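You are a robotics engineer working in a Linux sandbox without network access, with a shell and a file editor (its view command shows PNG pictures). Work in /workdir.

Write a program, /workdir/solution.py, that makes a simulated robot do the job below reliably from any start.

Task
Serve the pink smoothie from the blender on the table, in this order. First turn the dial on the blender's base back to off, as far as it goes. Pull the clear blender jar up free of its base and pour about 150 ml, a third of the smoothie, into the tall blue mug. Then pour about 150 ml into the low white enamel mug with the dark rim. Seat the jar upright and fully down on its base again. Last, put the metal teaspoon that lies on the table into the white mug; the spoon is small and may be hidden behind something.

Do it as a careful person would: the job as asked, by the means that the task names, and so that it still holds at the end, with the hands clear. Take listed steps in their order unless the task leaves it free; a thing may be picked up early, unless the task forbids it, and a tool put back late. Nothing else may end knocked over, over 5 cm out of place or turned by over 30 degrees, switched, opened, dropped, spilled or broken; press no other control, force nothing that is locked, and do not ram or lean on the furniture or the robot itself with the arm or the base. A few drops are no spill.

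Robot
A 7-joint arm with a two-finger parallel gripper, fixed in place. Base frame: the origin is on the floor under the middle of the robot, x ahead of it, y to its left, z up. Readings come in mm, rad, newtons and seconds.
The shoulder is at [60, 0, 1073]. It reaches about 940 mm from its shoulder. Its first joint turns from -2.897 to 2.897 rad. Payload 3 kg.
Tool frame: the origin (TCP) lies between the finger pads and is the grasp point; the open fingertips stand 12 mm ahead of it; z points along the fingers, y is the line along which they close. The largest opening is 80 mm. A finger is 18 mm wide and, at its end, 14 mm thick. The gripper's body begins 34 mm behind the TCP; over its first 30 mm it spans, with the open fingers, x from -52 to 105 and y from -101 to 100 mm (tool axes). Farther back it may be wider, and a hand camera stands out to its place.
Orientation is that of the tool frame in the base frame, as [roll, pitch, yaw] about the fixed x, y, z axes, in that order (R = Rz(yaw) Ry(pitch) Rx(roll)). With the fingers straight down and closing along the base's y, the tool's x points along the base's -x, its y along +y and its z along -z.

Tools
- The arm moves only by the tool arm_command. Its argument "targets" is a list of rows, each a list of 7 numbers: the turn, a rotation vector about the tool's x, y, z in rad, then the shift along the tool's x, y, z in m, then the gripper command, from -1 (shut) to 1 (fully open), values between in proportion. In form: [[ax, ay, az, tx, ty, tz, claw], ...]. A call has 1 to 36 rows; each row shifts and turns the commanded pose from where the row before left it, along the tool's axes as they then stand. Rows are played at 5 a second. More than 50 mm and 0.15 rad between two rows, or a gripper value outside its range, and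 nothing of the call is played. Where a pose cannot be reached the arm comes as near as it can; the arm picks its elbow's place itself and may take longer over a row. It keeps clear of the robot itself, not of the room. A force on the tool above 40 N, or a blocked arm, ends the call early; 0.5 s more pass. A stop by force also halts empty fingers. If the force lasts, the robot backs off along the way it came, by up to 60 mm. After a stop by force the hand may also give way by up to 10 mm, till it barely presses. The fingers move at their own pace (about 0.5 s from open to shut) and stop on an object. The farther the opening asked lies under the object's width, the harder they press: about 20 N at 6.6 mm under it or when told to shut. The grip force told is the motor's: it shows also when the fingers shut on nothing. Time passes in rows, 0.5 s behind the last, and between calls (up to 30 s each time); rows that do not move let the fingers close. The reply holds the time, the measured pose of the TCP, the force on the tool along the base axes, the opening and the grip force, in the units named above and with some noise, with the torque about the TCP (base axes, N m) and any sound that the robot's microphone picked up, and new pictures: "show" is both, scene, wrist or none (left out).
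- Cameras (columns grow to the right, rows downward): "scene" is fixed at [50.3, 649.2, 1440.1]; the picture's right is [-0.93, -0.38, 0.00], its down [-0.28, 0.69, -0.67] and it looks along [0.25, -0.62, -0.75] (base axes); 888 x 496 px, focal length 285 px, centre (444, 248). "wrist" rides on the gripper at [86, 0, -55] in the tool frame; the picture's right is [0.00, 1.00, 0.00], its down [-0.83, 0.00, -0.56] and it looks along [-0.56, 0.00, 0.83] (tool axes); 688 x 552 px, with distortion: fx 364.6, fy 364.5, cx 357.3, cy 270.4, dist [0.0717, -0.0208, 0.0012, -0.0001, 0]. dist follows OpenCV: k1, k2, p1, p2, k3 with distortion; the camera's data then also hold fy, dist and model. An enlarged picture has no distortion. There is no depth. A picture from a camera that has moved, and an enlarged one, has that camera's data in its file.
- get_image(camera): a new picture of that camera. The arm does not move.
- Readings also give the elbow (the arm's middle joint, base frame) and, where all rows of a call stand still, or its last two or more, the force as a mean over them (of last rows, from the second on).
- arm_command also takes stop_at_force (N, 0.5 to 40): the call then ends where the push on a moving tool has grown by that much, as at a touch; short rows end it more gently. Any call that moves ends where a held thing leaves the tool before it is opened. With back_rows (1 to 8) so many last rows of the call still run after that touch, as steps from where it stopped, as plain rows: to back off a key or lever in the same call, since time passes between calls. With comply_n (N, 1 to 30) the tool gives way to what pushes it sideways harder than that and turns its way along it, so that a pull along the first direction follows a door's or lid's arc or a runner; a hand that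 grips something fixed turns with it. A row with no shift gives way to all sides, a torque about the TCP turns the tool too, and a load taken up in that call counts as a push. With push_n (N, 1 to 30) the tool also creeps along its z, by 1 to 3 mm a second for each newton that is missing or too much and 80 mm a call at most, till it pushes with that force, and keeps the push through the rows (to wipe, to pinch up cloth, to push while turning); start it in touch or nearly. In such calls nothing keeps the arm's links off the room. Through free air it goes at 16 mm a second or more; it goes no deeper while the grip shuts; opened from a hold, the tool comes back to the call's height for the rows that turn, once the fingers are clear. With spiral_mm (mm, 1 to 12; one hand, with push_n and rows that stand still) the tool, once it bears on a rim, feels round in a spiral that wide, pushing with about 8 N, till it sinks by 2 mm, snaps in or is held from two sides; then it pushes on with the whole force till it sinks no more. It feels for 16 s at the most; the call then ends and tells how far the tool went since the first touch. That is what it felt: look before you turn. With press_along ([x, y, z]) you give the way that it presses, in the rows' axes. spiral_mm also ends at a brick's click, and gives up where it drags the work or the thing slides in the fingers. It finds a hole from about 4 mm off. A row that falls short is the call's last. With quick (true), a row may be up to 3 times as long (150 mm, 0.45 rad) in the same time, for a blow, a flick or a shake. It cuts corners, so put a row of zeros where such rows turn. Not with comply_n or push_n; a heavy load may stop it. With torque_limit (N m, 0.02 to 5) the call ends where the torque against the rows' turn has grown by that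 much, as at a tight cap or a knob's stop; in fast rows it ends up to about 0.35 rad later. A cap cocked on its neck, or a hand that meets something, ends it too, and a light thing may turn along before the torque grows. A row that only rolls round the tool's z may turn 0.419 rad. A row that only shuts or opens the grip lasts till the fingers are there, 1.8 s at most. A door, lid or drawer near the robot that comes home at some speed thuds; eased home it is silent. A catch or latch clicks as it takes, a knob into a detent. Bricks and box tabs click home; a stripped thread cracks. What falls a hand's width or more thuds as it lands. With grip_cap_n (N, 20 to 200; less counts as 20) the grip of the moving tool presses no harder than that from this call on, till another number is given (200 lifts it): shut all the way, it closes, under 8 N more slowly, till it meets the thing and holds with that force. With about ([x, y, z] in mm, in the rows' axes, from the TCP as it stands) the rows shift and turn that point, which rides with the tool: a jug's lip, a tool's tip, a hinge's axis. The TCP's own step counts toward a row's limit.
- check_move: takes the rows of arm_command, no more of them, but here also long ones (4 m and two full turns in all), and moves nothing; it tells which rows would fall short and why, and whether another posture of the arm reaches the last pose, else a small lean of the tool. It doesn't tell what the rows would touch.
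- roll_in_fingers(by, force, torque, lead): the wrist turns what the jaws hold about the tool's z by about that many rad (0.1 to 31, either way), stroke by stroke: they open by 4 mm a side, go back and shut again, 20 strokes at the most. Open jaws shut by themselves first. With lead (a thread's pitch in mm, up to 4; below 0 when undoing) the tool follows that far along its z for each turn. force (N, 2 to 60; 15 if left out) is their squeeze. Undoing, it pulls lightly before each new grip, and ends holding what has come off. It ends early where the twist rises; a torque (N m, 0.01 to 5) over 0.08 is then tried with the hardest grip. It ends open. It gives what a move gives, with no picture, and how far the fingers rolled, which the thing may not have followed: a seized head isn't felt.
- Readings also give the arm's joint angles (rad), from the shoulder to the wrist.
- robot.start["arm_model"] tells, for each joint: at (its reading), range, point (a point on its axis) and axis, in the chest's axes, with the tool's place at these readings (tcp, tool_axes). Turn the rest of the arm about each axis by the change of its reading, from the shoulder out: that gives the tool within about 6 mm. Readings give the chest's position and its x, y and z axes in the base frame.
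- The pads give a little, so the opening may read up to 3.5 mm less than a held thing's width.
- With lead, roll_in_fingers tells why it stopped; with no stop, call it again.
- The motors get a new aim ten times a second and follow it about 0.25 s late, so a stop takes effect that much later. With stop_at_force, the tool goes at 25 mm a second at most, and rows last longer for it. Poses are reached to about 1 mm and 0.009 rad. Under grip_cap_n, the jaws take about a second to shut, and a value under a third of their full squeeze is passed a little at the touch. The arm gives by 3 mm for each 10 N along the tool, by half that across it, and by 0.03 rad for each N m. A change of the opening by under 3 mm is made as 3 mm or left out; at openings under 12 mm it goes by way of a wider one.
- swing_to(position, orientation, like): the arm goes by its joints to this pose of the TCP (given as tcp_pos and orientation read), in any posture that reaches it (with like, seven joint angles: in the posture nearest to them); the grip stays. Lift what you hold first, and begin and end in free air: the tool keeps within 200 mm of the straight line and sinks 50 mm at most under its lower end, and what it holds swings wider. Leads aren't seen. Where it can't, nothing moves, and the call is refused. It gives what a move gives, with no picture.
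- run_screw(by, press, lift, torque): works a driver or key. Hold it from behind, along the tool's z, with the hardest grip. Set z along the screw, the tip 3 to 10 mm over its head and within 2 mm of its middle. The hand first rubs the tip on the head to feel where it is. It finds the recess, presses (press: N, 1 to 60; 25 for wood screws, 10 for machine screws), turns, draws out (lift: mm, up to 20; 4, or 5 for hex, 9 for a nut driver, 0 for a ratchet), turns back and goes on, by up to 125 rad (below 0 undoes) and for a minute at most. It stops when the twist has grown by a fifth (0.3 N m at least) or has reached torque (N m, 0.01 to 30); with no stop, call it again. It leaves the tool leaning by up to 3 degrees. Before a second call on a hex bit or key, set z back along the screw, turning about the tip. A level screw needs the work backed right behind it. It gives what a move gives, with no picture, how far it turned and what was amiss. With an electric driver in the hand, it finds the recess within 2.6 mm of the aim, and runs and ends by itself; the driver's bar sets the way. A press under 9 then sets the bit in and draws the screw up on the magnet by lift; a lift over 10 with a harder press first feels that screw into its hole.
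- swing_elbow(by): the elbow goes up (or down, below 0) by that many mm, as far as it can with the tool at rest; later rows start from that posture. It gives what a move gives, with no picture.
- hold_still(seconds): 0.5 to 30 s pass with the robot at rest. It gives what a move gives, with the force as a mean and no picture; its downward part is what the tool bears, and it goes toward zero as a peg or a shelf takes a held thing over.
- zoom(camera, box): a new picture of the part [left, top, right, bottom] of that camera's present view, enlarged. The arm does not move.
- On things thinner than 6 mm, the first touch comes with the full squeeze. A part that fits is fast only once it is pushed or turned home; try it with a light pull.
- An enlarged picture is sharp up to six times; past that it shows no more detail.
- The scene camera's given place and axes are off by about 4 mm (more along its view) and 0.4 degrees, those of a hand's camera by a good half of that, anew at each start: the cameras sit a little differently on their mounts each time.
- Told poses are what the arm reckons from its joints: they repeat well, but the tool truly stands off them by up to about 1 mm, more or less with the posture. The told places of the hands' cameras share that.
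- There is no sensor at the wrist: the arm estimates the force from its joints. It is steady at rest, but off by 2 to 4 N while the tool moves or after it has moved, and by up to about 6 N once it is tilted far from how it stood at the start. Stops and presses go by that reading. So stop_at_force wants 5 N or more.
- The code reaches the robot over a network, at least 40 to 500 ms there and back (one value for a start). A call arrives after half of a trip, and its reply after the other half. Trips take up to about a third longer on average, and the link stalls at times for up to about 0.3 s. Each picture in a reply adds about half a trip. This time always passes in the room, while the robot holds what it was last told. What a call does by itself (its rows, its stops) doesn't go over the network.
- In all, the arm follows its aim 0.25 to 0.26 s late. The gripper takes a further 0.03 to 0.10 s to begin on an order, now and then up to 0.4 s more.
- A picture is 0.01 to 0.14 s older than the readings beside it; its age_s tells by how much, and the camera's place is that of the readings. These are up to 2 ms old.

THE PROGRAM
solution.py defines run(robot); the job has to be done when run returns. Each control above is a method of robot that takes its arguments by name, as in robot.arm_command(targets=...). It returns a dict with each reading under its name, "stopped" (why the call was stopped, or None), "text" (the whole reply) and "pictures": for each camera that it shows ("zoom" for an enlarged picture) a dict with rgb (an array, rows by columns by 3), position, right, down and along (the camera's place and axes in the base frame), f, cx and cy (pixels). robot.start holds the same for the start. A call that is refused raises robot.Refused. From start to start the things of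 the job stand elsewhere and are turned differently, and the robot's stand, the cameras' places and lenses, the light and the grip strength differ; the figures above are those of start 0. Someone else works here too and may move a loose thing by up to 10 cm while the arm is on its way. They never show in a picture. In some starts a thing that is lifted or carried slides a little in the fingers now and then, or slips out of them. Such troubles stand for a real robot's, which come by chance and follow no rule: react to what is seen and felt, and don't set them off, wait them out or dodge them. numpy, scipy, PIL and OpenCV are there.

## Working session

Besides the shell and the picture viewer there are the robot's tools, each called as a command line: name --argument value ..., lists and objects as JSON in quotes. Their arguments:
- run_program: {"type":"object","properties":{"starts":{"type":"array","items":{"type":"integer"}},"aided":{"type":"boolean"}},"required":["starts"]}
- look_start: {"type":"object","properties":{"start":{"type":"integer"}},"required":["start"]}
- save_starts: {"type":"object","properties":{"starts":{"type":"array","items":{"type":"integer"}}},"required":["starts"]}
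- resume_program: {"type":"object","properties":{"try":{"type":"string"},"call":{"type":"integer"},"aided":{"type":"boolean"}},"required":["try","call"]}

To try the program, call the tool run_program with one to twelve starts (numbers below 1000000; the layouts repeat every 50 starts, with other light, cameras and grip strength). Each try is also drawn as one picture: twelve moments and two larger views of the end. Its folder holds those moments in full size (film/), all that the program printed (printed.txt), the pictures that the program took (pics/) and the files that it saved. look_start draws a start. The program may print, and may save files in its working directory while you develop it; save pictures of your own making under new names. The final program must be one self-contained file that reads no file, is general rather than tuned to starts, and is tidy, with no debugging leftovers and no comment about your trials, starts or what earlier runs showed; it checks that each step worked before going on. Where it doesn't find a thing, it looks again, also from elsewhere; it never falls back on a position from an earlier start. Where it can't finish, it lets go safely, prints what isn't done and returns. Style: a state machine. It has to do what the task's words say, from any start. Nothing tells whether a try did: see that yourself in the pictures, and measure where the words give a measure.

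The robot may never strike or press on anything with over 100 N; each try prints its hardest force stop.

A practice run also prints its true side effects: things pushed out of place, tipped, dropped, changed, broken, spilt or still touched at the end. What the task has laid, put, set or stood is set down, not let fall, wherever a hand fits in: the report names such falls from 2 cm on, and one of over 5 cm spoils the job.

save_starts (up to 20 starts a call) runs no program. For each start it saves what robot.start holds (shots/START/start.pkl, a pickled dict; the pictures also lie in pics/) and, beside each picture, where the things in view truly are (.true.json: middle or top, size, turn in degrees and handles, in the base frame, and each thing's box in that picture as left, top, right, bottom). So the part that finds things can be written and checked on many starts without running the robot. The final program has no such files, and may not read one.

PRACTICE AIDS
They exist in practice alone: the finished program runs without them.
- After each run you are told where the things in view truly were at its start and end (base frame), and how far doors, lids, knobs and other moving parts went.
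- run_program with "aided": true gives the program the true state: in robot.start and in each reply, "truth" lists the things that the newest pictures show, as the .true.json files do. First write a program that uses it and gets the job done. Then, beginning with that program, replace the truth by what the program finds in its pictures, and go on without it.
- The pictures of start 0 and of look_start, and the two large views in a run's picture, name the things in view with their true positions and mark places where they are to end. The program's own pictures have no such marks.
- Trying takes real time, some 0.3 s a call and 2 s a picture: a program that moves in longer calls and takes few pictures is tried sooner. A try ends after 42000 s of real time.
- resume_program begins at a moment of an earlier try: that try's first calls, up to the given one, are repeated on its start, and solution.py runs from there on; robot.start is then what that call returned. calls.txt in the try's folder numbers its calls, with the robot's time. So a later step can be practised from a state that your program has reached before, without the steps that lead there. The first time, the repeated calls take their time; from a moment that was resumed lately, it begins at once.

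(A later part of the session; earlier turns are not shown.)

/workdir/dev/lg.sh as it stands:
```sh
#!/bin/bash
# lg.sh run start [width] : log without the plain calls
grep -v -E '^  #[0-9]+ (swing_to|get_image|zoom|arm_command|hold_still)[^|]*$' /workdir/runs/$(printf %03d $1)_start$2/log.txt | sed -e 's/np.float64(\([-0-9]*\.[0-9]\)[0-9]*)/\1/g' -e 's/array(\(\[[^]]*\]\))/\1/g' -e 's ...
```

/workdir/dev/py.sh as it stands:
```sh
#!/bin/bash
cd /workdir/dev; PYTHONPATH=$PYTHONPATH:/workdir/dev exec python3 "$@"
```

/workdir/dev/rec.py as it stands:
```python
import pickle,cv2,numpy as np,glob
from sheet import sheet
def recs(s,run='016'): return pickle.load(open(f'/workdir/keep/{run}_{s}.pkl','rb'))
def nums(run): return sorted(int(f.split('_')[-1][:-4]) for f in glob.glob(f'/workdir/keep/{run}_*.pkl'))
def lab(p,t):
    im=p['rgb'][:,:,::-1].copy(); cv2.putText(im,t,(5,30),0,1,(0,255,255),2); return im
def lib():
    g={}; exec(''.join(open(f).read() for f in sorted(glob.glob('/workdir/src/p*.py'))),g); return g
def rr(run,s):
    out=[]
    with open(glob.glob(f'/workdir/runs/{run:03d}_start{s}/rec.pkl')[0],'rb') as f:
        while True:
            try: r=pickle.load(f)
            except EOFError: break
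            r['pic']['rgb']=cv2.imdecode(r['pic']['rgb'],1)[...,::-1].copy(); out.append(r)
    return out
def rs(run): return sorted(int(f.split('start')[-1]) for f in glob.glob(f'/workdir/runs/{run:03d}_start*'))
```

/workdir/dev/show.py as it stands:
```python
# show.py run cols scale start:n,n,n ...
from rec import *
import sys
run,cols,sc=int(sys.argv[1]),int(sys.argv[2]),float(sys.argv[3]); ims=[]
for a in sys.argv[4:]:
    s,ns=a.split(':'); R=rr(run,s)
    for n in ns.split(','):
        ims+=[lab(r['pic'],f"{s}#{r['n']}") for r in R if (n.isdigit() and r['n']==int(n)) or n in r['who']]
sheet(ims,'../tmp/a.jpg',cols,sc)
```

```bash
cd /workdir; for s in 1 9; do dev/lg.sh 19 $s; done; sed -n '/== TURN_DIAL/,/== RETURN/p;/== PICK_SPOON/,$p' runs/019_start0/log.txt | cut -c1-170
```

```text
== FIND_BLENDER 0.0
   > look_at_blender (True, [486., 432.], [490.2, 448.4], 458.4, [-80.0, -33.9], -22.0, [0.2, -1.6, 0. ])
== FIND_MUGS 5.5
   > look_at_mug (True, 'white', [322.5, 569.3], [323.7, 569.8], 155.5, [0.2, 0.5, 0. ])
   > look_at_mug (True, 'blue', [449. , 280.9], [449. , 280.7], -62.0, [0.9, -0.7, 0. ])
== READ_DIAL 27.2
   > read_dial (59.7, [504.6, 349.4, 822.1], 60.0)
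== MAKE_ROOM 29.5
   > look_at_mug (True, 'blue', [449. , 280.7], [448.5, 280.8], -62.0, [0.4, -0.6, 0. ])
   > parking_places [([-160., -24., 0.], 12), ([-152., -64., 0.], 12), ([-136., -104., 0.], 12)]
MAKE_ROOM: stopped in row 1: the force on the tool changed by as much as was asked; the commanded pose now lies on the row's line, as far along as the tool got
== FIND_MUGS 43.1
   > look_at_mug (True, 'white', [323.7, 569.8], [323.6, 570.2], 156.0, [0.1, 1. , 0. ])
   > look_at_mug (True, 'blue', [449.2, 279.8], [502.1, 270.1], -59.9, [-0.7, -3.1, 0. ])
== READ_DIAL 57.9
   > read_dial (60.0, [504.9, 349.4, 822.1], 60.0)
== MAKE_ROOM 59.9
   > look_at_mug (True, 'blue', [502.1, 270.1], [502.8, 269.8], -60.4, [-0.1, -3.4, 0. ])
   > parking_places [([120., -56., 0.], 19), ([96., -88., 0.], 19), ([136., 16., 0.], 12)]
MAKE_ROOM: there is no place for the blue mug
== FIND_MUGS 61.9
   > look_at_mug (True, 'white', [323.6, 570.2], [323.3, 570. ], 155.5, [-0.2, 0.7, 0. ])
   > look_at_mug (True, 'blue', [502.8, 269.8], [502.8, 269.3], -59.9, [-0. , -3.9, 0. ])
== READ_DIAL 74.0
   > read_dial (59.5, [506.2, 349.9, 822.1], 60.0)
== MAKE_ROOM 76.0
   > look_at_mug (True, 'blue', [502.8, 269.3], [503.3, 272.4], -62.0, [0.5, -0.8, 0. ])
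   > parking_places [([128., -56., 0.], 19), ([96., -88., 0.], 19), ([136., 16., 0.], 12)]
MAKE_ROOM: there is no place for the blue mug
== FIND_MUGS 77.8
   > look_at_mug (True, 'white', [323.3, 570. ], [323.4, 570.1], 155.5, [-0.1, 0.9, 0. ])
   > look_at_mug (True, 'blue', [503.3, 272.4], [502.6, 270.1], -59.9, [-0.3, -3.1, 0. ])
== READ_DIAL 89.5
   > read_dial (56.7, [506.6, 349.8, 822.1], 60.0)
== MAKE_ROOM 91.7
   > look_at_mug (True, 'blue', [502.6, 270.1], [503.3, 269.7], -60.4, [0.4, -3.5, 0. ])
   > parking_places [([120., -56., 0.], 19), ([136., 16., 0.], 12), ([96., -88., 0.], 19)]
MAKE_ROOM: there is no place for the blue mug
== FIND_MUGS 94.7
   > look_at_mug (True, 'white', [323.4, 570.1], [323.3, 570.2], 155.5, [-0.2, 1. , 0. ])
   > look_at_mug (True, 'blue', [503.3, 269.7], [502.5, 269.9], -59.9, [-0.4, -3.3, 0. ])
== READ_DIAL 104.2
   > read_dial (56.9, [506.3, 349.6, 822.1], 60.0)
== MAKE_ROOM 106.5
   > look_at_mug (True, 'blue', [502.5, 269.9], [502.8, 269.6], -59.9, [-0. , -3.7, 0. ])
   > parking_places [([120., -56., 0.], 19), ([96., -88., 0.], 19), ([136., 16., 0.], 12)]
MAKE_ROOM: there is no place for the blue mug
== FIND_MUGS 108.7
   > look_at_mug (True, 'white', [323.3, 570.2], [323.5, 570.2], 155.5, [-0., 1., 0.])
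   > look_at_mug (True, 'blue', [502.8, 269.6], [503.7, 272.3], -62.0, [0.8, -1. , 0. ])
== READ_DIAL 118.5
   > read_dial (59.2, [506. , 350. , 822.1], 60.0)
== MAKE_ROOM 120.5
   > look_at_mug (True, 'blue', [503.7, 272.3], [503.4, 270.1], -60.9, [0.5, -3.1, 0. ])
   > parking_places [([120., -56., 0.], 19), ([136., 16., 0.], 12), ([96., -88., 0.], 19)]
MAKE_ROOM: there is no place for the blue mug
== FIND_MUGS 123.1
   > look_at_mug (True, 'white', [323.5, 570.2], [323.5, 570.1], 155.5, [-0. , 0.8, 0. ])
   > look_at_mug (True, 'blue', [503.4, 270.1], [503.4, 270.3], -60.9, [0.5, -3. , 0. ])
== READ_DIAL 131.9
   > read_dial (59.2, [505.8, 350.1, 822.1], 60.0)
== MAKE_ROOM 133.8
   > look_at_mug (True, 'blue', [503.4, 270.3], [503.3, 270.1], -60.4, [0.4, -3.1, 0. ])
   > parking_places [([120., -56., 0.], 19), ([136., 16., 0.], 12), ([96., -88., 0.], 19)]
MAKE_ROOM: there is no place for the blue mug
== GIVE_UP 135.7
Not done: turn the dial off, fill the blue mug, fill the white mug, put the blue mug back, put the spoon into the white mug
== FIND_BLENDER 0.0
   > look_at_blender (True, [492., 408.], [489.5, 452.7], 448.7, [-80.0, -51.9, -28.0], -21.0, [-0.6, 2.8, 0. ])
== FIND_MUGS 5.3
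   > look_at_mug (True, 'white', [289.7, 599.1], [290.4, 598.2], -71.0, [-0.4, -0.9, 0. ])
   > look_at_mug (True, 'blue', [421.4, 273.5], [421. , 271.5], -156.0, [-1.6, 0.2, 0. ])
== READ_DIAL 26.3
   > read_dial (60.9, [504.4, 351.1, 822.1], 60.0)
== MAKE_ROOM 29.0
   > look_at_mug (True, 'blue', [421. , 271.5], [420.6, 269.6], -158.0, [-2.1, -1.7, 0. ])
   > parking_places [([-8., -112., 0.], 19), ([-80., 104., 0.], 12), ([-112., 80., 0.], 12)]
   > look_at_mug (True, 'blue', [412.6, 157.6], [410.6, 158.3], -158.0, [-1.3, -0.3, 0. ])
== MAKE_ROOM 51.7
== TURN_DIAL 51.7
== READ_DIAL 73.0
   > read_dial (-1.4, [504.8, 351.7, 822.1], 0.0)
== RETURN_MUGS 74.9
   > look_at_mug (True, 'blue', [410.6, 158.3], [409.5, 156.3], -158.9, [-2.4, -2.3, 0. ])
   > look_at_mug (True, 'blue', [420.7, 271.1], [422.4, 272.5], -157.5, [-0.5, -0.1, 0. ])
== GRIP_JAR 96.0
== PICK_SPOON 96.0
   > look_at_spoon (True, [276.6, 473.3], ([271.5, 472.3], 174.5), [-0.5, 1.3, 0. ])
PICK_SPOON: there is no room to take the spoon
== PICK_SPOON 121.0
   > look_at_spoon (True, [271.5, 472.3], ([270.3, 472.1], 174.3), [-1.7, 1.1, 0. ])
PICK_SPOON: there is no room to take the spoon
== PICK_SPOON 124.3
   > look_at_spoon (True, [270.3, 472.1], ([270.2, 472.4], 174.2), [-1.8, 1.4, 0. ])
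PICK_SPOON: there is no room to take the spoon
== PICK_SPOON 127.8
   > look_at_spoon (True, [270.2, 472.4], ([272.2, 472.4], 174.1), [0.2, 1.4, 0. ])
PICK_SPOON: there is no room to take the spoon
== PICK_SPOON 131.1
   > look_at_spoon (True, [272.2, 472.4], ([271.3, 472.2], 174.3), [-0.7, 1.2, 0. ])
PICK_SPOON: there is no room to take the spoon
== PICK_SPOON 134.5
   > look_at_spoon (True, [271.3, 472.2], ([272.3, 472.3], 174.1), [0.3, 1.3, 0. ])
PICK_SPOON: there is no room to take the spoon
== PICK_SPOON 137.8
   > look_at_spoon (True, [272.3, 472.3], ([270.3, 472.5], 174.2), [-1.7, 1.5, 0. ])
PICK_SPOON: there is no room to take the spoon
== GIVE_UP 141.0
Not done: fill the blue mug, fill the white mug, put the spoon into the white mug
== TURN_DIAL 52.9
  #40 swing_to t55.7 real155 cpu0.2 qerr 0.00
  #41 swing_to t57.8 real159 cpu0.0 qerr 0.08
  #42 arm_command t59.0 real162 cpu0.0 rows2 p[480.1 344.2 943.4] F[-2.4  0.  -1. ] w0.0
  #43 arm_command t61.0 real166 cpu0.0 rows7 p[478.1 364.3 850.5] F[-0.7 -0.3  0.3] w0.0
  #44 arm_command t62.9 real170 cpu0.0 rows2 p[473.7 389.1 829.2] F[-3.2 -0.2 -0.8] w0.0
  #45 arm_command t68.7 real185 cpu0.0 rows26 p[486.2 388.4 813.7] F[-6.9 -4.7  4.8] w0.0
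  #46 arm_command t72.5 real195 cpu0.0 rows16 p[482.5 344.  940.6] F[-2.8 -1.  -0.8] w0.0
== READ_DIAL 72.5
  #47 swing_to t74.1 real198 cpu0.2 qerr 0.01
  #48 zoom t-1.0 real200 cpu0.0 read_dial<g<read_dial
   > read_dial (np.float64(-1.8931388195500394), array([504. , 398.6, 822.1]), 0.0)
== RETURN_MUGS 74.1
== PICK_SPOON 93.5
  #66 swing_to t117.7 real321 cpu22.4 qerr 0.04
  #67 zoom t-1.0 real323 cpu0.0 look_at_spoon<g<<genexpr>
  #68 zoom t-1.0 real326 cpu1.0 look_at_spoon<g<<genexpr>
   > look_at_spoon (True, array([343.4, 431.9, 760. ]), (array([341.3, 431.4, 760. ]), np.float64(278.0599307315907)), array([ 0.3, -1.6,  0. ]))
  #69 swing_to t121.4 real331 cpu0.8 qerr 0.03
  #70 arm_command t122.7 real333 cpu0.0 rows3 p[332.7 454.2 865.2] F[-1.1 -0.8  0.5] w29.8
  #71 zoom t-1.0 real334 cpu0.0 pick_spoon<g<run
   again 0.7711670994758606 0.3748010592276565 0.13814435684571436 (-20, 30, 1) 55
  #72 arm_command t124.3 real337 cpu0.1 rows4 p[333.2 454.1 804.3] F[-0.5  1.2 -1.7] w45.8
  #73 arm_command t126.1 real340 cpu0.0 rows1 p[332.9 453.7 775.1] F[-1.  -2.1  0.5] w45.8
  #74 arm_command t126.9 real342 cpu0.0 rows1 p[333.1 453.7 775.9] F[-1.9 -2.3  0.5] w45.8
  #75 arm_command t128.1 real344 cpu0.0 rows2 p[333.1 453.7 776. ] F[-1.7 -1.7 -0.6] w2.6
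  #76 arm_command t129.5 real349 cpu0.0 rows4 p[333.6 454.1 805.3] F[-0.1 -0.1 -0.5] w2.6
  #77 arm_command t131.5 real355 cpu0.0 rows7 p[333.5 453.5 934.6] F[-1.7  1.4 -0.4] w2.6
== PLACE_SPOON 131.5
  #78 swing_to t133.7 real360 cpu0.3 qerr 0.01
  #79 swing_to t135.9 real366 cpu0.0 qerr 0.04
  #80 get_image t-1.0 real367 cpu0.0 look_at_mug<g<find_mug
  #81 zoom t-1.0 real368 cpu0.1 look_at_mug<g<find_mug
   > look_at_mug (True, 'white', array([322.8, 636.7, 760. ]), array([322.6, 636.6, 760. ]), np.float64(91.0), array([1.1, 0.6, 0. ]))
  #82 swing_to t139.2 real377 cpu0.2 qerr 0.01
  #83 swing_to t141.1 real383 cpu0.0 qerr 0.04
  #84 swing_to t142.9 real388 cpu0.0 qerr 0.03
  #85 arm_command t144.7 real393 cpu0.0 rows6 p[324.9 639.3 884.1] F[-0.2  0.8  0. ] w2.6
  #86 arm_command t146.5 real398 cpu0.0 rows1 p[326.6 638.3 860.7] F[-0.9  0.2 -0.8] w2.6
  #87 arm_command t147.7 real401 cpu0.0 rows2 p[326.8 638.2 860. ] F[-0.5  0.  -0.7] w27.5
  #88 arm_command t149.7 real405 cpu0.0 rows7 p[309.2 627.8 950.4] F[-1.1 -0.8 -0.7] w27.5
== CHECK_SPOON 149.7
  #89 swing_to t152.4 real410 cpu0.2 qerr 0.01
  #90 swing_to t154.9 real414 cpu0.0 qerr 0.02
  #91 get_image t-1.0 real415 cpu0.0 look_at_mug<g<find_mug
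  #92 zoom t-1.0 real416 cpu0.1 look_at_mug<g<find_mug
   > look_at_mug (True, 'white', array([322.6, 636.6, 760. ]), array([322.9, 636.8, 760. ]), np.float64(91.0), array([0.4, 0.8, 0. ]))
Not done: fill the blue mug, fill the white mug
```

```bash
cd /workdir; sed -n '/== MAKE_ROOM 29/,/== READ_DIAL 57/p' runs/019_start1/log.txt | cut -c1-150; ls runs/019_start1 runs/019_start1/film; dev/py.sh show.py 19 3 .6 1:24,25,26,27,28,35,36,37,38
```

```text
== MAKE_ROOM 29.5
  #23 swing_to t31.6 real68 cpu0.4 qerr 0.00
  #24 get_image t-1.0 real70 cpu0.0 look_at_mug<g<find_mug
  #25 zoom t-1.0 real71 cpu0.2 look_at_mug<g<find_mug
   > look_at_mug (True, 'blue', array([449. , 280.7, 760. ]), array([448.5, 280.8, 760. ]), np.float64(-62.00000000000002), array([ 0.4, -0.6,  0. ]))
   > parking_places [(array([-160.,  -24.,    0.]), 12), (array([-152.,  -64.,    0.]), 12), (array([-136., -104.,    0.]), 12)]
  #26 swing_to t36.3 real80 cpu2.2 qerr 0.02
  #27 swing_to t38.2 real83 cpu0.0 qerr 0.02
  #28 zoom t-1.0 real84 cpu0.0 shift_mug<make_room<g
  #29 arm_command t39.5 real86 cpu0.0 rows3 p[486.6 276.4 904.4] F[1.3 1.6 0.3] w29.5
  #30 arm_command t40.8 real89 cpu0.0 rows1 p[485.8 275.7 897.2] F[0.4 2.  1.6] w29.5 STOP stopped in row 1: the force on the tool changed by as much 
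  #31 arm_command t41.8 real91 cpu0.0 rows2 p[485.8 275.8 897.2] F[0.3 2.  1.2] w29.5
  #32 arm_command t43.1 real94 cpu0.0 rows4 p[486.1 276.7 966.8] F[0.1 1.2 0.4] w29.5
MAKE_ROOM: stopped in row 1: the force on the tool changed by as much as was asked; the commanded pose now lies on the row's line, as far along as the
== FIND_MUGS 43.1
  #33 swing_to t46.5 real100 cpu0.4 qerr 0.02
  #34 swing_to t49.2 real104 cpu0.0 qerr 0.01
  #35 get_image t-1.0 real105 cpu0.0 look_at_mug<g<find_mug
  #36 zoom t-1.0 real106 cpu0.1 look_at_mug<g<find_mug
   > look_at_mug (True, 'white', array([323.7, 569.8, 760. ]), array([323.6, 570.2, 760. ]), np.float64(156.0), array([0.1, 1. , 0. ]))
  #37 swing_to t52.4 real112 cpu0.3 qerr 0.01
  #38 swing_to t55.0 real117 cpu0.0 qerr 0.00
  #39 get_image t-1.0 real118 cpu0.0 look_at_mug<g<find_mug
  #40 swing_to t57.9 real124 cpu0.5 qerr 0.02
  #41 get_image t-1.0 real125 cpu0.0 look_at_mug<g<find_mug
  #42 zoom t-1.0 real127 cpu0.1 look_at_mug<g<find_mug
   > look_at_mug (True, 'blue', array([449.2, 279.8, 760. ]), array([502.1, 270.1, 760. ]), np.float64(-59.99999999999999), array([-0.7, -3.1,  0. ]))
== READ_DIAL 57.9
runs/019_start1:
calls.txt
film
film.png
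log.txt
pics
printed.txt
rec.pkl
solution.py

runs/019_start1/film:
00_0s.png
01_6s.png
02_19s.png
03_32s.png
04_47s.png
05_58s.png
06_78s.png
07_89s.png
08_100s.png
09_113s.png
10_127s.png
11_136s.png
```

```bash
cd /workdir; ls; ls src dev; wc -l src/*; cat dev/mk.sh
```

```text
dev
keep
pics
runs
shots
solution.py
src
start0
t0.txt
tmp
dev:
data.py
e1.py
e10.py
e11.py
e12.py
e2.py
e3.py
e4.py
e5.py
e6.py
e7.py
e8.py
e9.py
fake.py
jar0.py
jar1.py
kin.py
lg.sh
lib0.py
m1.py
m2.py
m3.py
mk.sh
nojar.py
p1.py
p2.py
p3.py
plan0.py
py.sh
rec.py
s1.py
sheet.py
show.py
skin.py
spy.py
timed.py
v1.py
v10.py
v11.py
v12.py
v13.py
v2.py
v3.py
v4.py
v5.py
v6.py
v7.py
v8.py
v9.py
vis.py

src:
p00_base.py
p10_picture.py
p20_kin.py
p30_arm.py
p35_jar.py
p40_find.py
p50_paths.py
p60_look.py
p70_jar.py
p80_job.py
   85 src/p00_base.py
   83 src/p10_picture.py
   83 src/p20_kin.py
  251 src/p30_arm.py
  146 src/p35_jar.py
  264 src/p40_find.py
  168 src/p50_paths.py
  204 src/p60_look.py
  229 src/p70_jar.py
  286 src/p80_job.py
 1799 total
#!/bin/bash
# mk.sh [extra files] -> solution.py
cd /workdir; cat src/p*.py "$@" > solution.py; python3 -m pyflakes solution.py 2>/dev/null; python3 -c "import ast;ast.parse(open('solution.py').read())"
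```

```bash
cd /workdir; cat src/p00_base.py src/p10_picture.py
```

```text
"""Serve the smoothie: dial off, pour into both mugs, seat the jar, put the spoon into the white mug.

Lengths are in mm and angles in degrees (joints in rad). Places are in the robot's base frame.
A pose is a pair (position, rotation matrix).
"""
import warnings
from collections import Counter
from contextlib import contextmanager
from dataclasses import dataclass, replace
from enum import Enum, auto
from itertools import chain, product

import cv2
import numpy as np
from scipy.optimize import brentq, minimize
from scipy.spatial.transform import Rotation as Rot

X, Y, UP = np.eye(3)
TABLE = 760.0


class Trouble(Exception):
    """A step did not work out."""


# ---------------------------------------------------------------- geometry

def unit(v):
    v = np.asarray(v, float)
    return v / np.linalg.norm(v, axis=-1, keepdims=True)


def heading(angle):
    angle = np.radians(angle)
    return np.stack([np.cos(angle), np.sin(angle), 0 * angle], -1)


def bearing(v):
    return np.degrees(np.arctan2(v[..., 1], v[..., 0]))


def wrap(angle):
    return (angle + 180) % 360 - 180


def apart(a, b):
    """The distance between two places, seen from above."""
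    return np.linalg.norm(np.asarray(a)[..., :2] - np.asarray(b)[..., :2], axis=-1)


def turn(axis, angle):
    return Rot.from_rotvec(np.multiply.outer(np.radians(angle), unit(axis))).as_matrix()


def frame(z, x):
    z = unit(z)
    x = unit(x - z * (x @ z))
    return np.column_stack([x, np.cross(z, x), z])


def circle(count):
    return heading(np.arange(count) * 360 / count)


def between(a, b, step=30.0, swing=6.0):
    """Evenly spaced poses that lead from pose a to pose b."""
    spin = Rot.from_matrix(a[1].T @ b[1]).as_rotvec()
    count = int(max(np.linalg.norm(b[0] - a[0]) / step, np.degrees(np.linalg.norm(spin)) / swing)) + 1
    return [(a[0] + (b[0] - a[0]) * s, a[1] @ Rot.from_rotvec(spin * s).as_matrix())
            for s in np.arange(1, count + 1) / count]


def ramp(value, low, high):
    return np.clip((value - low) / (high - low), 0, 1)


def refine(score, start, steps, rounds=300):
    """The nearest peak of a score, and its height."""
    start = np.asarray(start, float)
    simplex = start + np.vstack([np.zeros(len(start)), np.diag(steps)])
    best = minimize(lambda v: -score(v), start, method='Nelder-Mead',
                    options={'initial_simplex': simplex, 'xatol': 0.03, 'fatol': 1e-4, 'maxfev': rounds})
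    return best.x, -best.fun


# ---------------------------------------------------------------- pictures

CAMERA_AT = np.array([85.6, 0.0, -54.6])
CAMERA_AXES = turn(Y, -34.23) @ turn(UP, 90)
FINGER_SLOPE = 0.2  # the fingers may hide whatever lies farther below the hand camera's axis


class Picture:
    """A picture with its camera, read at places in the room."""

    def __init__(self, data, on_hand=True, mount_error=(0, 0, 0)):
        self.rgb = np.asarray(data['rgb'], np.float32)
        self.axes = np.column_stack([data['right'], data['down'], data['along']])
        facing = self.axes @ CAMERA_AXES.T
        self.tool = data['position'] - facing @ CAMERA_AT, facing
        self.eye = data['position'] + facing @ mount_error
        self.focal = np.array([data['f'], data.get('fy') or data['f']], float)
        self.centre = np.array([data['cx'], data['cy']], float)
        self.lens = data.get('dist')
        self.size = np.array(self.rgb.shape[1::-1])
        self.on_hand = on_hand

    def pixels(self, points):
        ray = (points - self.eye) @ self.axes
        slope = ray[..., :2] / np.maximum(ray[..., 2:], 1e-3)
        if self.lens is not None:
            k1, k2, p1, p2 = self.lens[:4]
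            x, y = slope[..., 0], slope[..., 1]
            r2 = np.minimum(x * x + y * y, 2.2)
            gain = 1 + k1 * r2 + k2 * r2 * r2
            slope = np.stack([x * gain + 2 * p1 * x * y + p2 * (r2 + 2 * x * x),
                              y * gain + p1 * (r2 + 2 * y * y) + 2 * p2 * x * y], -1)
        return self.centre + self.focal * slope

    def shows(self, points, past_fingers=True):
        pixels = self.pixels(points)
        inside = ((pixels > 2) & (pixels < self.size - 2)).all(-1)
        if self.on_hand and past_fingers:
            inside &= pixels[..., 1] < self.centre[1] + self.focal[1] * FINGER_SLOPE
        return inside

    def scale(self, point):
        """Pixels per mm at a place."""
        return self.focal[0] / max((point - self.eye) @ self.axes[:, 2], 1.0)

    def blurred(self, sigma):
        return cv2.GaussianBlur(self.rgb, (0, 0), max(sigma, 0.5))

    def sample(self, points, image=None):
        return read(self.rgb if image is None else image, self.pixels(points))


def read(image, pixels):
    """An image's values at any array of pixel places."""
    flat = np.clip(pixels.reshape(-1, 2) - 0.5, -1e4, 1e4).astype(np.float32)
    padded = np.pad(flat, ((0, 1024 - len(flat) % 1024), (0, 0))).reshape(-1, 1024, 2)
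    values = cv2.remap(image, padded, None, cv2.INTER_LINEAR, borderMode=cv2.BORDER_REPLICATE)
    return values.reshape(-1, *image.shape[2:])[:len(flat)].reshape(*pixels.shape[:-1], *image.shape[2:])


def grid(centre, reach, step):
    """A level square of places round a centre; its rows run along y and its columns along x."""
    span = np.arange(-int(reach / step), int(reach / step) + 1) * step
    x, y = np.meshgrid(span, span)
    return centre + np.stack([x, y, 0 * x], -1)


def mount_error(picture, opening):
    """How far the hand camera sits off its told place, from the seams between the white fingers and their dark pads."""
    at, facing = picture.tool
    seam = np.vstack([np.linspace((9, 9.1, 9), (9, 9.1, -5), 14), np.linspace((8, 7.6, -6), (-7, 7.6, -6), 7)])
    seam = seam + Y * opening / 2
    light = picture.blurred(1).mean(-1)

    def score(error, gap=0.3):
        white, dark = (np.vstack([seam + Y * s, (seam + Y * s) * [1, -1, 1]]) for s in (gap, -gap))
        white, dark = (picture.sample(at + (side - error[..., None, :]) @ facing.T, light) for side in (white, dark))
        return (np.tanh((white - dark) / 80) * ramp(white, 60, 200)).mean(-1)

    errors = np.array(list(product(np.arange(-10, 10.1, 0.8), repeat=3)))
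    return refine(score, errors[score(errors, 0.6).argmax()], [0.4] * 3)[0]
```

```bash
cd /workdir; cat src/p20_kin.py src/p30_arm.py
```

```text
# ---------------------------------------------------------------- the arm and the room it moves in

HAND_SKIN = np.array(
    [(0, y, -57, 23) for y in range(-84, 85, 21)] + [(0, y, -84, 28) for y in range(-78, 79, 26)]
    + [(0, 0, -140, 52), (0, -70, -122, 32), (0, 70, -122, 32), (-40, 0, -65, 25), (95, 0, -67, 22),
       (60, 0, -85, 12), (0, -15, -22, 15), (0, 15, -22, 15)], float)


class Kinematics:
    """The arm's joints and a skin of spheres, for many postures at once."""

    def __init__(self, start):
        model = start['arm_model']
        chest, axes = np.array(start['chest position']), np.array(start['chest axes'])
        self.home = np.array(model['at'])
        self.low, self.high = np.array(model['range']).T
        self.points = chest + np.array(model['point']) @ axes
        self.axes = np.array([unit(a) for a in np.array(model['axis']) @ axes])
        self.tcp = np.array(start['tcp_pos'])
        self.tool = Rot.from_euler('xyz', start['orientation']).as_matrix()
        self.cross = np.cross(np.eye(3)[None], self.axes[:, None, :])
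        self.shoulder = self.points[1]
        elbow, wrist = self.points[3], self.points[5]
        upper, hinge, fore, side = self.axes[2:6]
        skin = [(2, self.shoulder + upper * s, 62) for s in (130, 200, 270)]
        skin += [(3, elbow + hinge * s, 60) for s in (-55, 0, 55)]
        skin += [(4, wrist - fore * back + side * out, r) for back, out, r in (
            (300, 0, 62), (230, 0, 60), (180, 45, 52), (130, 80, 42), (80, 90, 44), (0, 78, 56), (0, 35, 56))]
        skin += [(5, wrist - side * 5, 54)]
        skin += [(5, self.tcp - self.tool[:, 2] * s, 54) for s in (190, 250)]
        skin += [(6, self.tcp + self.tool @ ball[:3], ball[3]) for ball in HAND_SKIN]
        self.link = np.array([s[0] for s in skin])
        self.hand = self.link == 6
        self.skin = np.array([s[1] for s in skin])
        self.radii = np.array([s[2] for s in skin], float)

    def links(self, q):
        turn, shift = np.tile(np.eye(3), (len(q), 1, 1)), np.zeros((len(q), 3))
        turns, shifts = [], []
        for k, point, angle in zip(self.cross, self.points, (q - self.home).T):
            angle = angle[:, None, None]
            after = turn @ (np.eye(3) + np.sin(angle) * k + (1 - np.cos(angle)) * (k @ k))
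            turn, shift = after, shift + (turn - after) @ point
            turns.append(turn)
            shifts.append(shift)
        return np.stack(turns, 1), np.stack(shifts, 1)

    def tool_pose(self, q):
        turns, shifts = self.links(q)
        return turns[:, 6] @ self.tcp + shifts[:, 6], turns[:, 6] @ self.tool

    def spheres(self, q):
        turns, shifts = self.links(q)
        return np.einsum('nsij,sj->nsi', turns[:, self.link], self.skin) + shifts[:, self.link]

    def solve(self, q, p, R, steps=40):
        """Postures near q that put the tool at (p, R), and which of them got there."""
        for _ in range(steps):
            turns, shifts = self.links(q)
            tcp = turns[:, 6] @ self.tcp + shifts[:, 6]
            twist = Rot.from_matrix(R @ (turns[:, 6] @ self.tool).transpose(0, 2, 1)).as_rotvec()
            error = np.hstack([(p - tcp) / 300, twist])
            miss = np.linalg.norm(error, axis=1)
            if miss.max() < 1e-3:
                break
            axes = np.einsum('nkij,kj->nki', turns, self.axes)
            points = np.einsum('nkij,kj->nki', turns, self.points) + shifts
            jac = np.concatenate([np.cross(axes, tcp[:, None] - points) / 300, axes], 2)
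            for _ in range(2):
                gram = jac.transpose(0, 2, 1) @ jac + 2e-3 * np.eye(6)
                step = (jac @ np.linalg.solve(gram, error[..., None]))[..., 0]
                stuck = ((q <= self.low) & (step < 0)) | ((q >= self.high) & (step > 0))
                jac = jac * ~stuck[..., None]
            step *= np.minimum(1, 0.4 / np.maximum(np.abs(step).max(1, keepdims=True), 1e-9))
            q = np.clip(q + step, self.low, self.high)
        return q, miss < 4e-3

    def slack(self, q):
        """How far the postures are from the joints' stops and from a stretched elbow, in rad."""
        return np.minimum(np.minimum(q - self.low, self.high - q).min(-1), q[..., 3] - 0.55)

    def seeds(self, count, rng):
        return rng.uniform(self.low, self.high, (count, 7)) * [0.6, 0.8, 0.7, 1, 0.9, 1, 1]


class Room:
    """What the arm keeps clear of: known things as upright cylinders, unknown ones as a bank round the job."""

    MAST = np.array([(-165, 165, 45, 0, 1500), (-125, 157, 85, 1480, 1650), (60, 0, 85, 0, 1120)], float)
    WAYS = circle(48)[:, :2]

    def __init__(self):
        self.things = {}
        self.ground = {'robot': (0, 0, 330)}

    def put(self, name, *cylinders):
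        """Each cylinder is (place, radius, height over the table of its foot, and of its top)."""
        self.things[name] = [(*at[:2], radius, TABLE + foot, TABLE + top) for at, radius, foot, top in cylinders]

    def clear_ground(self, name, at, radius):
        self.ground[name] = (*at[:2], radius)

    @contextmanager
    def without(self, name):
        parts = self.things.pop(name, [])
        try:
            yield
        finally:
            self.things[name] = parts

    def beyond(self, points):
        """How far places lie outside the ground that the things of the job and the robot span."""
        discs = np.array(list(self.ground.values()), float)
        edge = (discs[:, :2] @ self.WAYS.T + discs[:, 2:]).max(0)
        return (points[..., :2] @ self.WAYS.T - edge).max(-1)

    def to_things(self, points, ignore=()):
        cylinders = [c for name, parts in self.things.items() if name not in ignore for c in parts]
        return to_cylinders(points, cylinders) if cylinders else np.full(points.shape[:-1], np.inf)

    def gaps(self, points, ignore=()):
        height, out = points[..., 2] - TABLE, self.beyond(points)
        bank = np.maximum(np.maximum(-out, (height - 110 - out) / 1.4), height - (300 if self.things else 365))
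        flat = 0 if 'flat things' in ignore else 28
        return np.minimum(np.minimum(height - flat, bank), self.to_things(points, ignore))

    def in_sight(self, eye, targets, ignore=(), margin=0):
        return np.all([self.to_things(targets + share * (eye - targets), ignore) > margin
                       for share in np.linspace(0.01, 0.8, 30)], 0)


def to_cylinders(points, cylinders):
    cylinders = np.asarray(cylinders)
    side = apart(points[..., None, :], cylinders) - cylinders[:, 2]
    over = np.maximum(points[..., None, 2] - cylinders[:, 4], cylinders[:, 3] - points[..., None, 2])
    return (np.hypot(np.maximum(side, 0), np.maximum(over, 0)) + np.minimum(np.maximum(side, over), 0)).min(-1)


NO_LOAD = np.zeros((0, 4))


class Arm:
    """Moves, grips and looks."""

    def __init__(self, robot, room):
        self.robot, self.room = robot, room
        self.state = robot.start
        self.kin = Kinematics(robot.start)
        self.rng = np.random.default_rng(1)
        self.opening = float(np.clip(self.width, 0, 80))
        self.first_view = Picture(robot.start['pictures']['wrist'])
        self.mount_errors = [mount_error(self.first_view, self.width)]
        self.load = NO_LOAD  # spheres round what the hand holds, in the tool's frame

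    @property
    def pose(self):
        return np.array(self.state['tcp_pos'], float), Rot.from_euler('xyz', self.state['orientation']).as_matrix()

    @property
    def joints(self):
        return np.array(self.state['joint angles'], float)

    @property
    def width(self):
        return self.state['grip_width']

    def call(self, tool, **arguments):
        reply = getattr(self.robot, tool)(**arguments)
        if 'tcp_pos' in reply:
            self.state = reply
        return reply

    def play(self, rows, **options):
        """Plays rows of (turn, shift in mm); tells why they were stopped, if they were."""
        rows = [[*map(float, spin), *map(float, shift / 1000), self.opening / 40 - 1] for spin, shift in rows]
        for first in range(0, len(rows), 36):
            stopped = self.call('arm_command', targets=rows[first:first + 36], **options)['stopped']
            if stopped:
                return stopped
        return None

    def follow(self, poses, speed=150.0, spin=35.0, rest=0, **options):
        """Takes the tool through poses at no more than speed (mm/s) and spin (degrees/s)."""
        at, rows = self.pose, []
        for goal in poses:
            for pose in between(at, goal, speed / 5, spin / 5):
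                rows.append((Rot.from_matrix(at[1].T @ pose[1]).as_rotvec(), (pose[0] - at[0]) @ at[1]))
                at = pose
        return self.play(rows + [np.zeros((2, 3))] * rest, **options)

    def move(self, poses, **options):
        """Follows poses that should be free."""
        stopped = self.follow(poses, **options)
        if stopped:
            raise Trouble(stopped)

    @contextmanager
    def way_back(self, *poses):
        """Backs out through these poses if there is trouble."""
        try:
            yield
        except Trouble:
            self.follow(poses, speed=60, spin=20)
            raise

    def grip(self, opening, rows=2, **options):
        self.opening = float(opening)
        self.play([np.zeros((2, 3))] * rows, **options)
        return self.width

    @contextmanager
    def loaded(self, load):
        """Plans as if the hand held another load."""
        real, self.load = self.load, load
        try:
            yield
        finally:
            self.load = real

    def clearance(self, postures, ignore=()):
        """The least gap between the arm and the room; only the hand and its load may come near what is ignored."""
        balls, radii, hand = self.kin.spheres(postures), self.kin.radii, self.kin.hand
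        at, facing = self.kin.tool_pose(postures)
        load = at[:, None] + self.load[:, :3] @ facing.transpose(0, 2, 1)
        return np.hstack([self.room.gaps(balls[:, ~hand]) - radii[~hand],
                          self.room.gaps(balls[:, hand], ignore) - radii[hand],
                          self.room.gaps(load, (*ignore, 'flat things')) - self.load[:, 3],
                          to_cylinders(balls[:, 6:], Room.MAST) - radii[6:] - 10,
                          to_cylinders(balls[:, :6], Room.MAST[:2]) - radii[:6] - 10]).min(1)

    def rehearse(self, postures, paths, which, ignore=()):
        """Follows paths in thought, one from each posture; tells the room left on each, and its postures."""
        at, facing = (np.array([[pose[part] for pose in path] for path in paths])[which] for part in (0, 1))
        margin, postures, traces = np.full(len(which), np.inf), postures.copy(), []
        for step in range(at.shape[1]):
            live = np.flatnonzero(margin > -20)
            if len(live):
                postures[live], reached = self.kin.solve(postures[live], at[live, step], facing[live, step], 10)
                room = np.minimum(self.clearance(postures[live], ignore), self.kin.slack(postures[live]) * 130)
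                margin[live] = np.minimum(margin[live], np.where(reached, room, -100))
            traces.append(postures.copy())
        return margin, np.stack(traces, 1)

    def options(self, paths, ignore=(), tries=8):
        """Ways to follow some paths: the number of the path, the room left on it and the postures along it."""
        which = np.repeat(np.arange(len(paths)), tries)
        seeds = self.kin.seeds(len(which), self.rng)
        seeds[::tries] = self.joints
        first, _ = self.kin.solve(seeds, *(np.array([path[0][part] for path in paths])[which] for part in (0, 1)))
        return which, *self.rehearse(first, paths, which, ignore)

    def way_is_free(self, a, b, need):
        line = np.linspace(a, b, int(np.abs(a - b).max() / 0.05) + 2)
        return self.clearance(line).min() >= need and self.kin.tool_pose(line)[1][:, 2, 2].max() < 0.45

    def ways(self, goal):
        """Free ways through the joints' space to a posture, the shorter ones first."""
        here = self.joints
        need = min(35, self.clearance(np.array([here, goal])).min() - 3)
        if self.way_is_free(here, goal, need):
            yield [goal]
        scatter = self.rng.normal(size=(600, 7)) * np.linspace(0.1, 1.0, 600)[:, None]
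        vias = np.clip((here + goal) / 2 + scatter, self.kin.low + 0.2, self.kin.high - 0.2)
        for via in vias[(self.clearance(vias) > 50) & (self.kin.slack(vias) > 0.1)][:120]:
            if self.way_is_free(here, via, need) and self.way_is_free(via, goal, need):
                yield [via, goal]

    def swing(self, posture):
        at, facing = self.kin.tool_pose(posture[None])
        with warnings.catch_warnings():
            warnings.simplefilter('ignore')
            angles = Rot.from_matrix(facing[0]).as_euler('xyz')
        try:
            reply = self.call('swing_to', position=at[0].tolist(), orientation=angles.tolist(), like=posture.tolist())
        except self.robot.Refused:
            return False
        if reply['stopped']:
            raise Trouble('the arm met something on its way')
        return True

    def travel(self, goal):
        """Goes to a posture by the joints; tells whether there was a way."""
        for attempt in range(4):
            way = next(self.ways(goal), None)
            if way is None:
                return False
            stops = []
            for a, b in zip([self.joints] + way, way):
                stops += list(np.linspace(a, b, int(np.abs(a - b).max() * (attempt + 1) / 1.5) + 2)[1:])
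            if all(self.swing(stop) for stop in stops):
                return True
        return False

    def take(self, which, margin, traces, costs=0.0, need=8):
        """Goes to the start of the handiest of some options, and tells the number of its path; None if none has room."""
        cost = costs + 0.7 * np.linalg.norm(traces[:, 0] - self.joints, axis=1) + 60 / np.clip(margin, 1, 60)
        for k in [k for k in np.argsort(cost) if margin[k] > need][:6]:
            if self.travel(traces[k, 0]):
                return which[k]
        return None

    def go_to_start(self, paths, costs=0.0, ignore=(), need=8, tries=8):
        """Goes to the first pose of the handiest of some paths, and tells its number; None if none has room."""
        which, margin, traces = self.options(paths, ignore, tries)
        return self.take(which, margin, traces, np.broadcast_to(costs, len(paths))[which], need)

    def aim(self, target, eyes, costs=0.0):
        """Points the hand camera at a target from one of some places; tells whether it could."""
        rolls = circle(8)
        paths = []
        for eye, top in product(eyes, rolls):
            facing = frame(target - eye, top + UP * 0.01) @ turn(Y, 21)
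            paths.append([(eye - facing @ CAMERA_AT, facing)])
        costs = np.repeat(np.broadcast_to(costs, len(eyes)), len(rolls))
        return bool(paths) and self.go_to_start(paths, costs, need=25) is not None

    def picture(self, camera='wrist'):
        data = self.call('get_image', camera=camera)['pictures'][camera]
        if camera != 'wrist':
            return Picture(data, on_hand=False)
        if len(self.mount_errors) < 5 and self.width > 75:
            self.mount_errors.append(mount_error(Picture(data), self.width))
        return Picture(data, mount_error=np.median(self.mount_errors, 0))

    def close_up(self, target, reach):
        """An enlarged picture from the hand of what lies within reach of a target."""
        at, facing = self.pose
        view, target = self.first_view, self.first_view.tool[0] + self.first_view.tool[1] @ ((target - at) @ facing)
        half = np.minimum(max(reach * view.scale(target), 46) * view.size / view.size[1], view.size / 2)
        middle = np.clip(view.pixels(target), half, view.size - half)
        reply = self.call('zoom', camera='wrist', box=[int(v) for v in (*(middle - half), *(middle + half))])
        return Picture(reply['pictures']['zoom'], mount_error=np.median(self.mount_errors, 0))
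```

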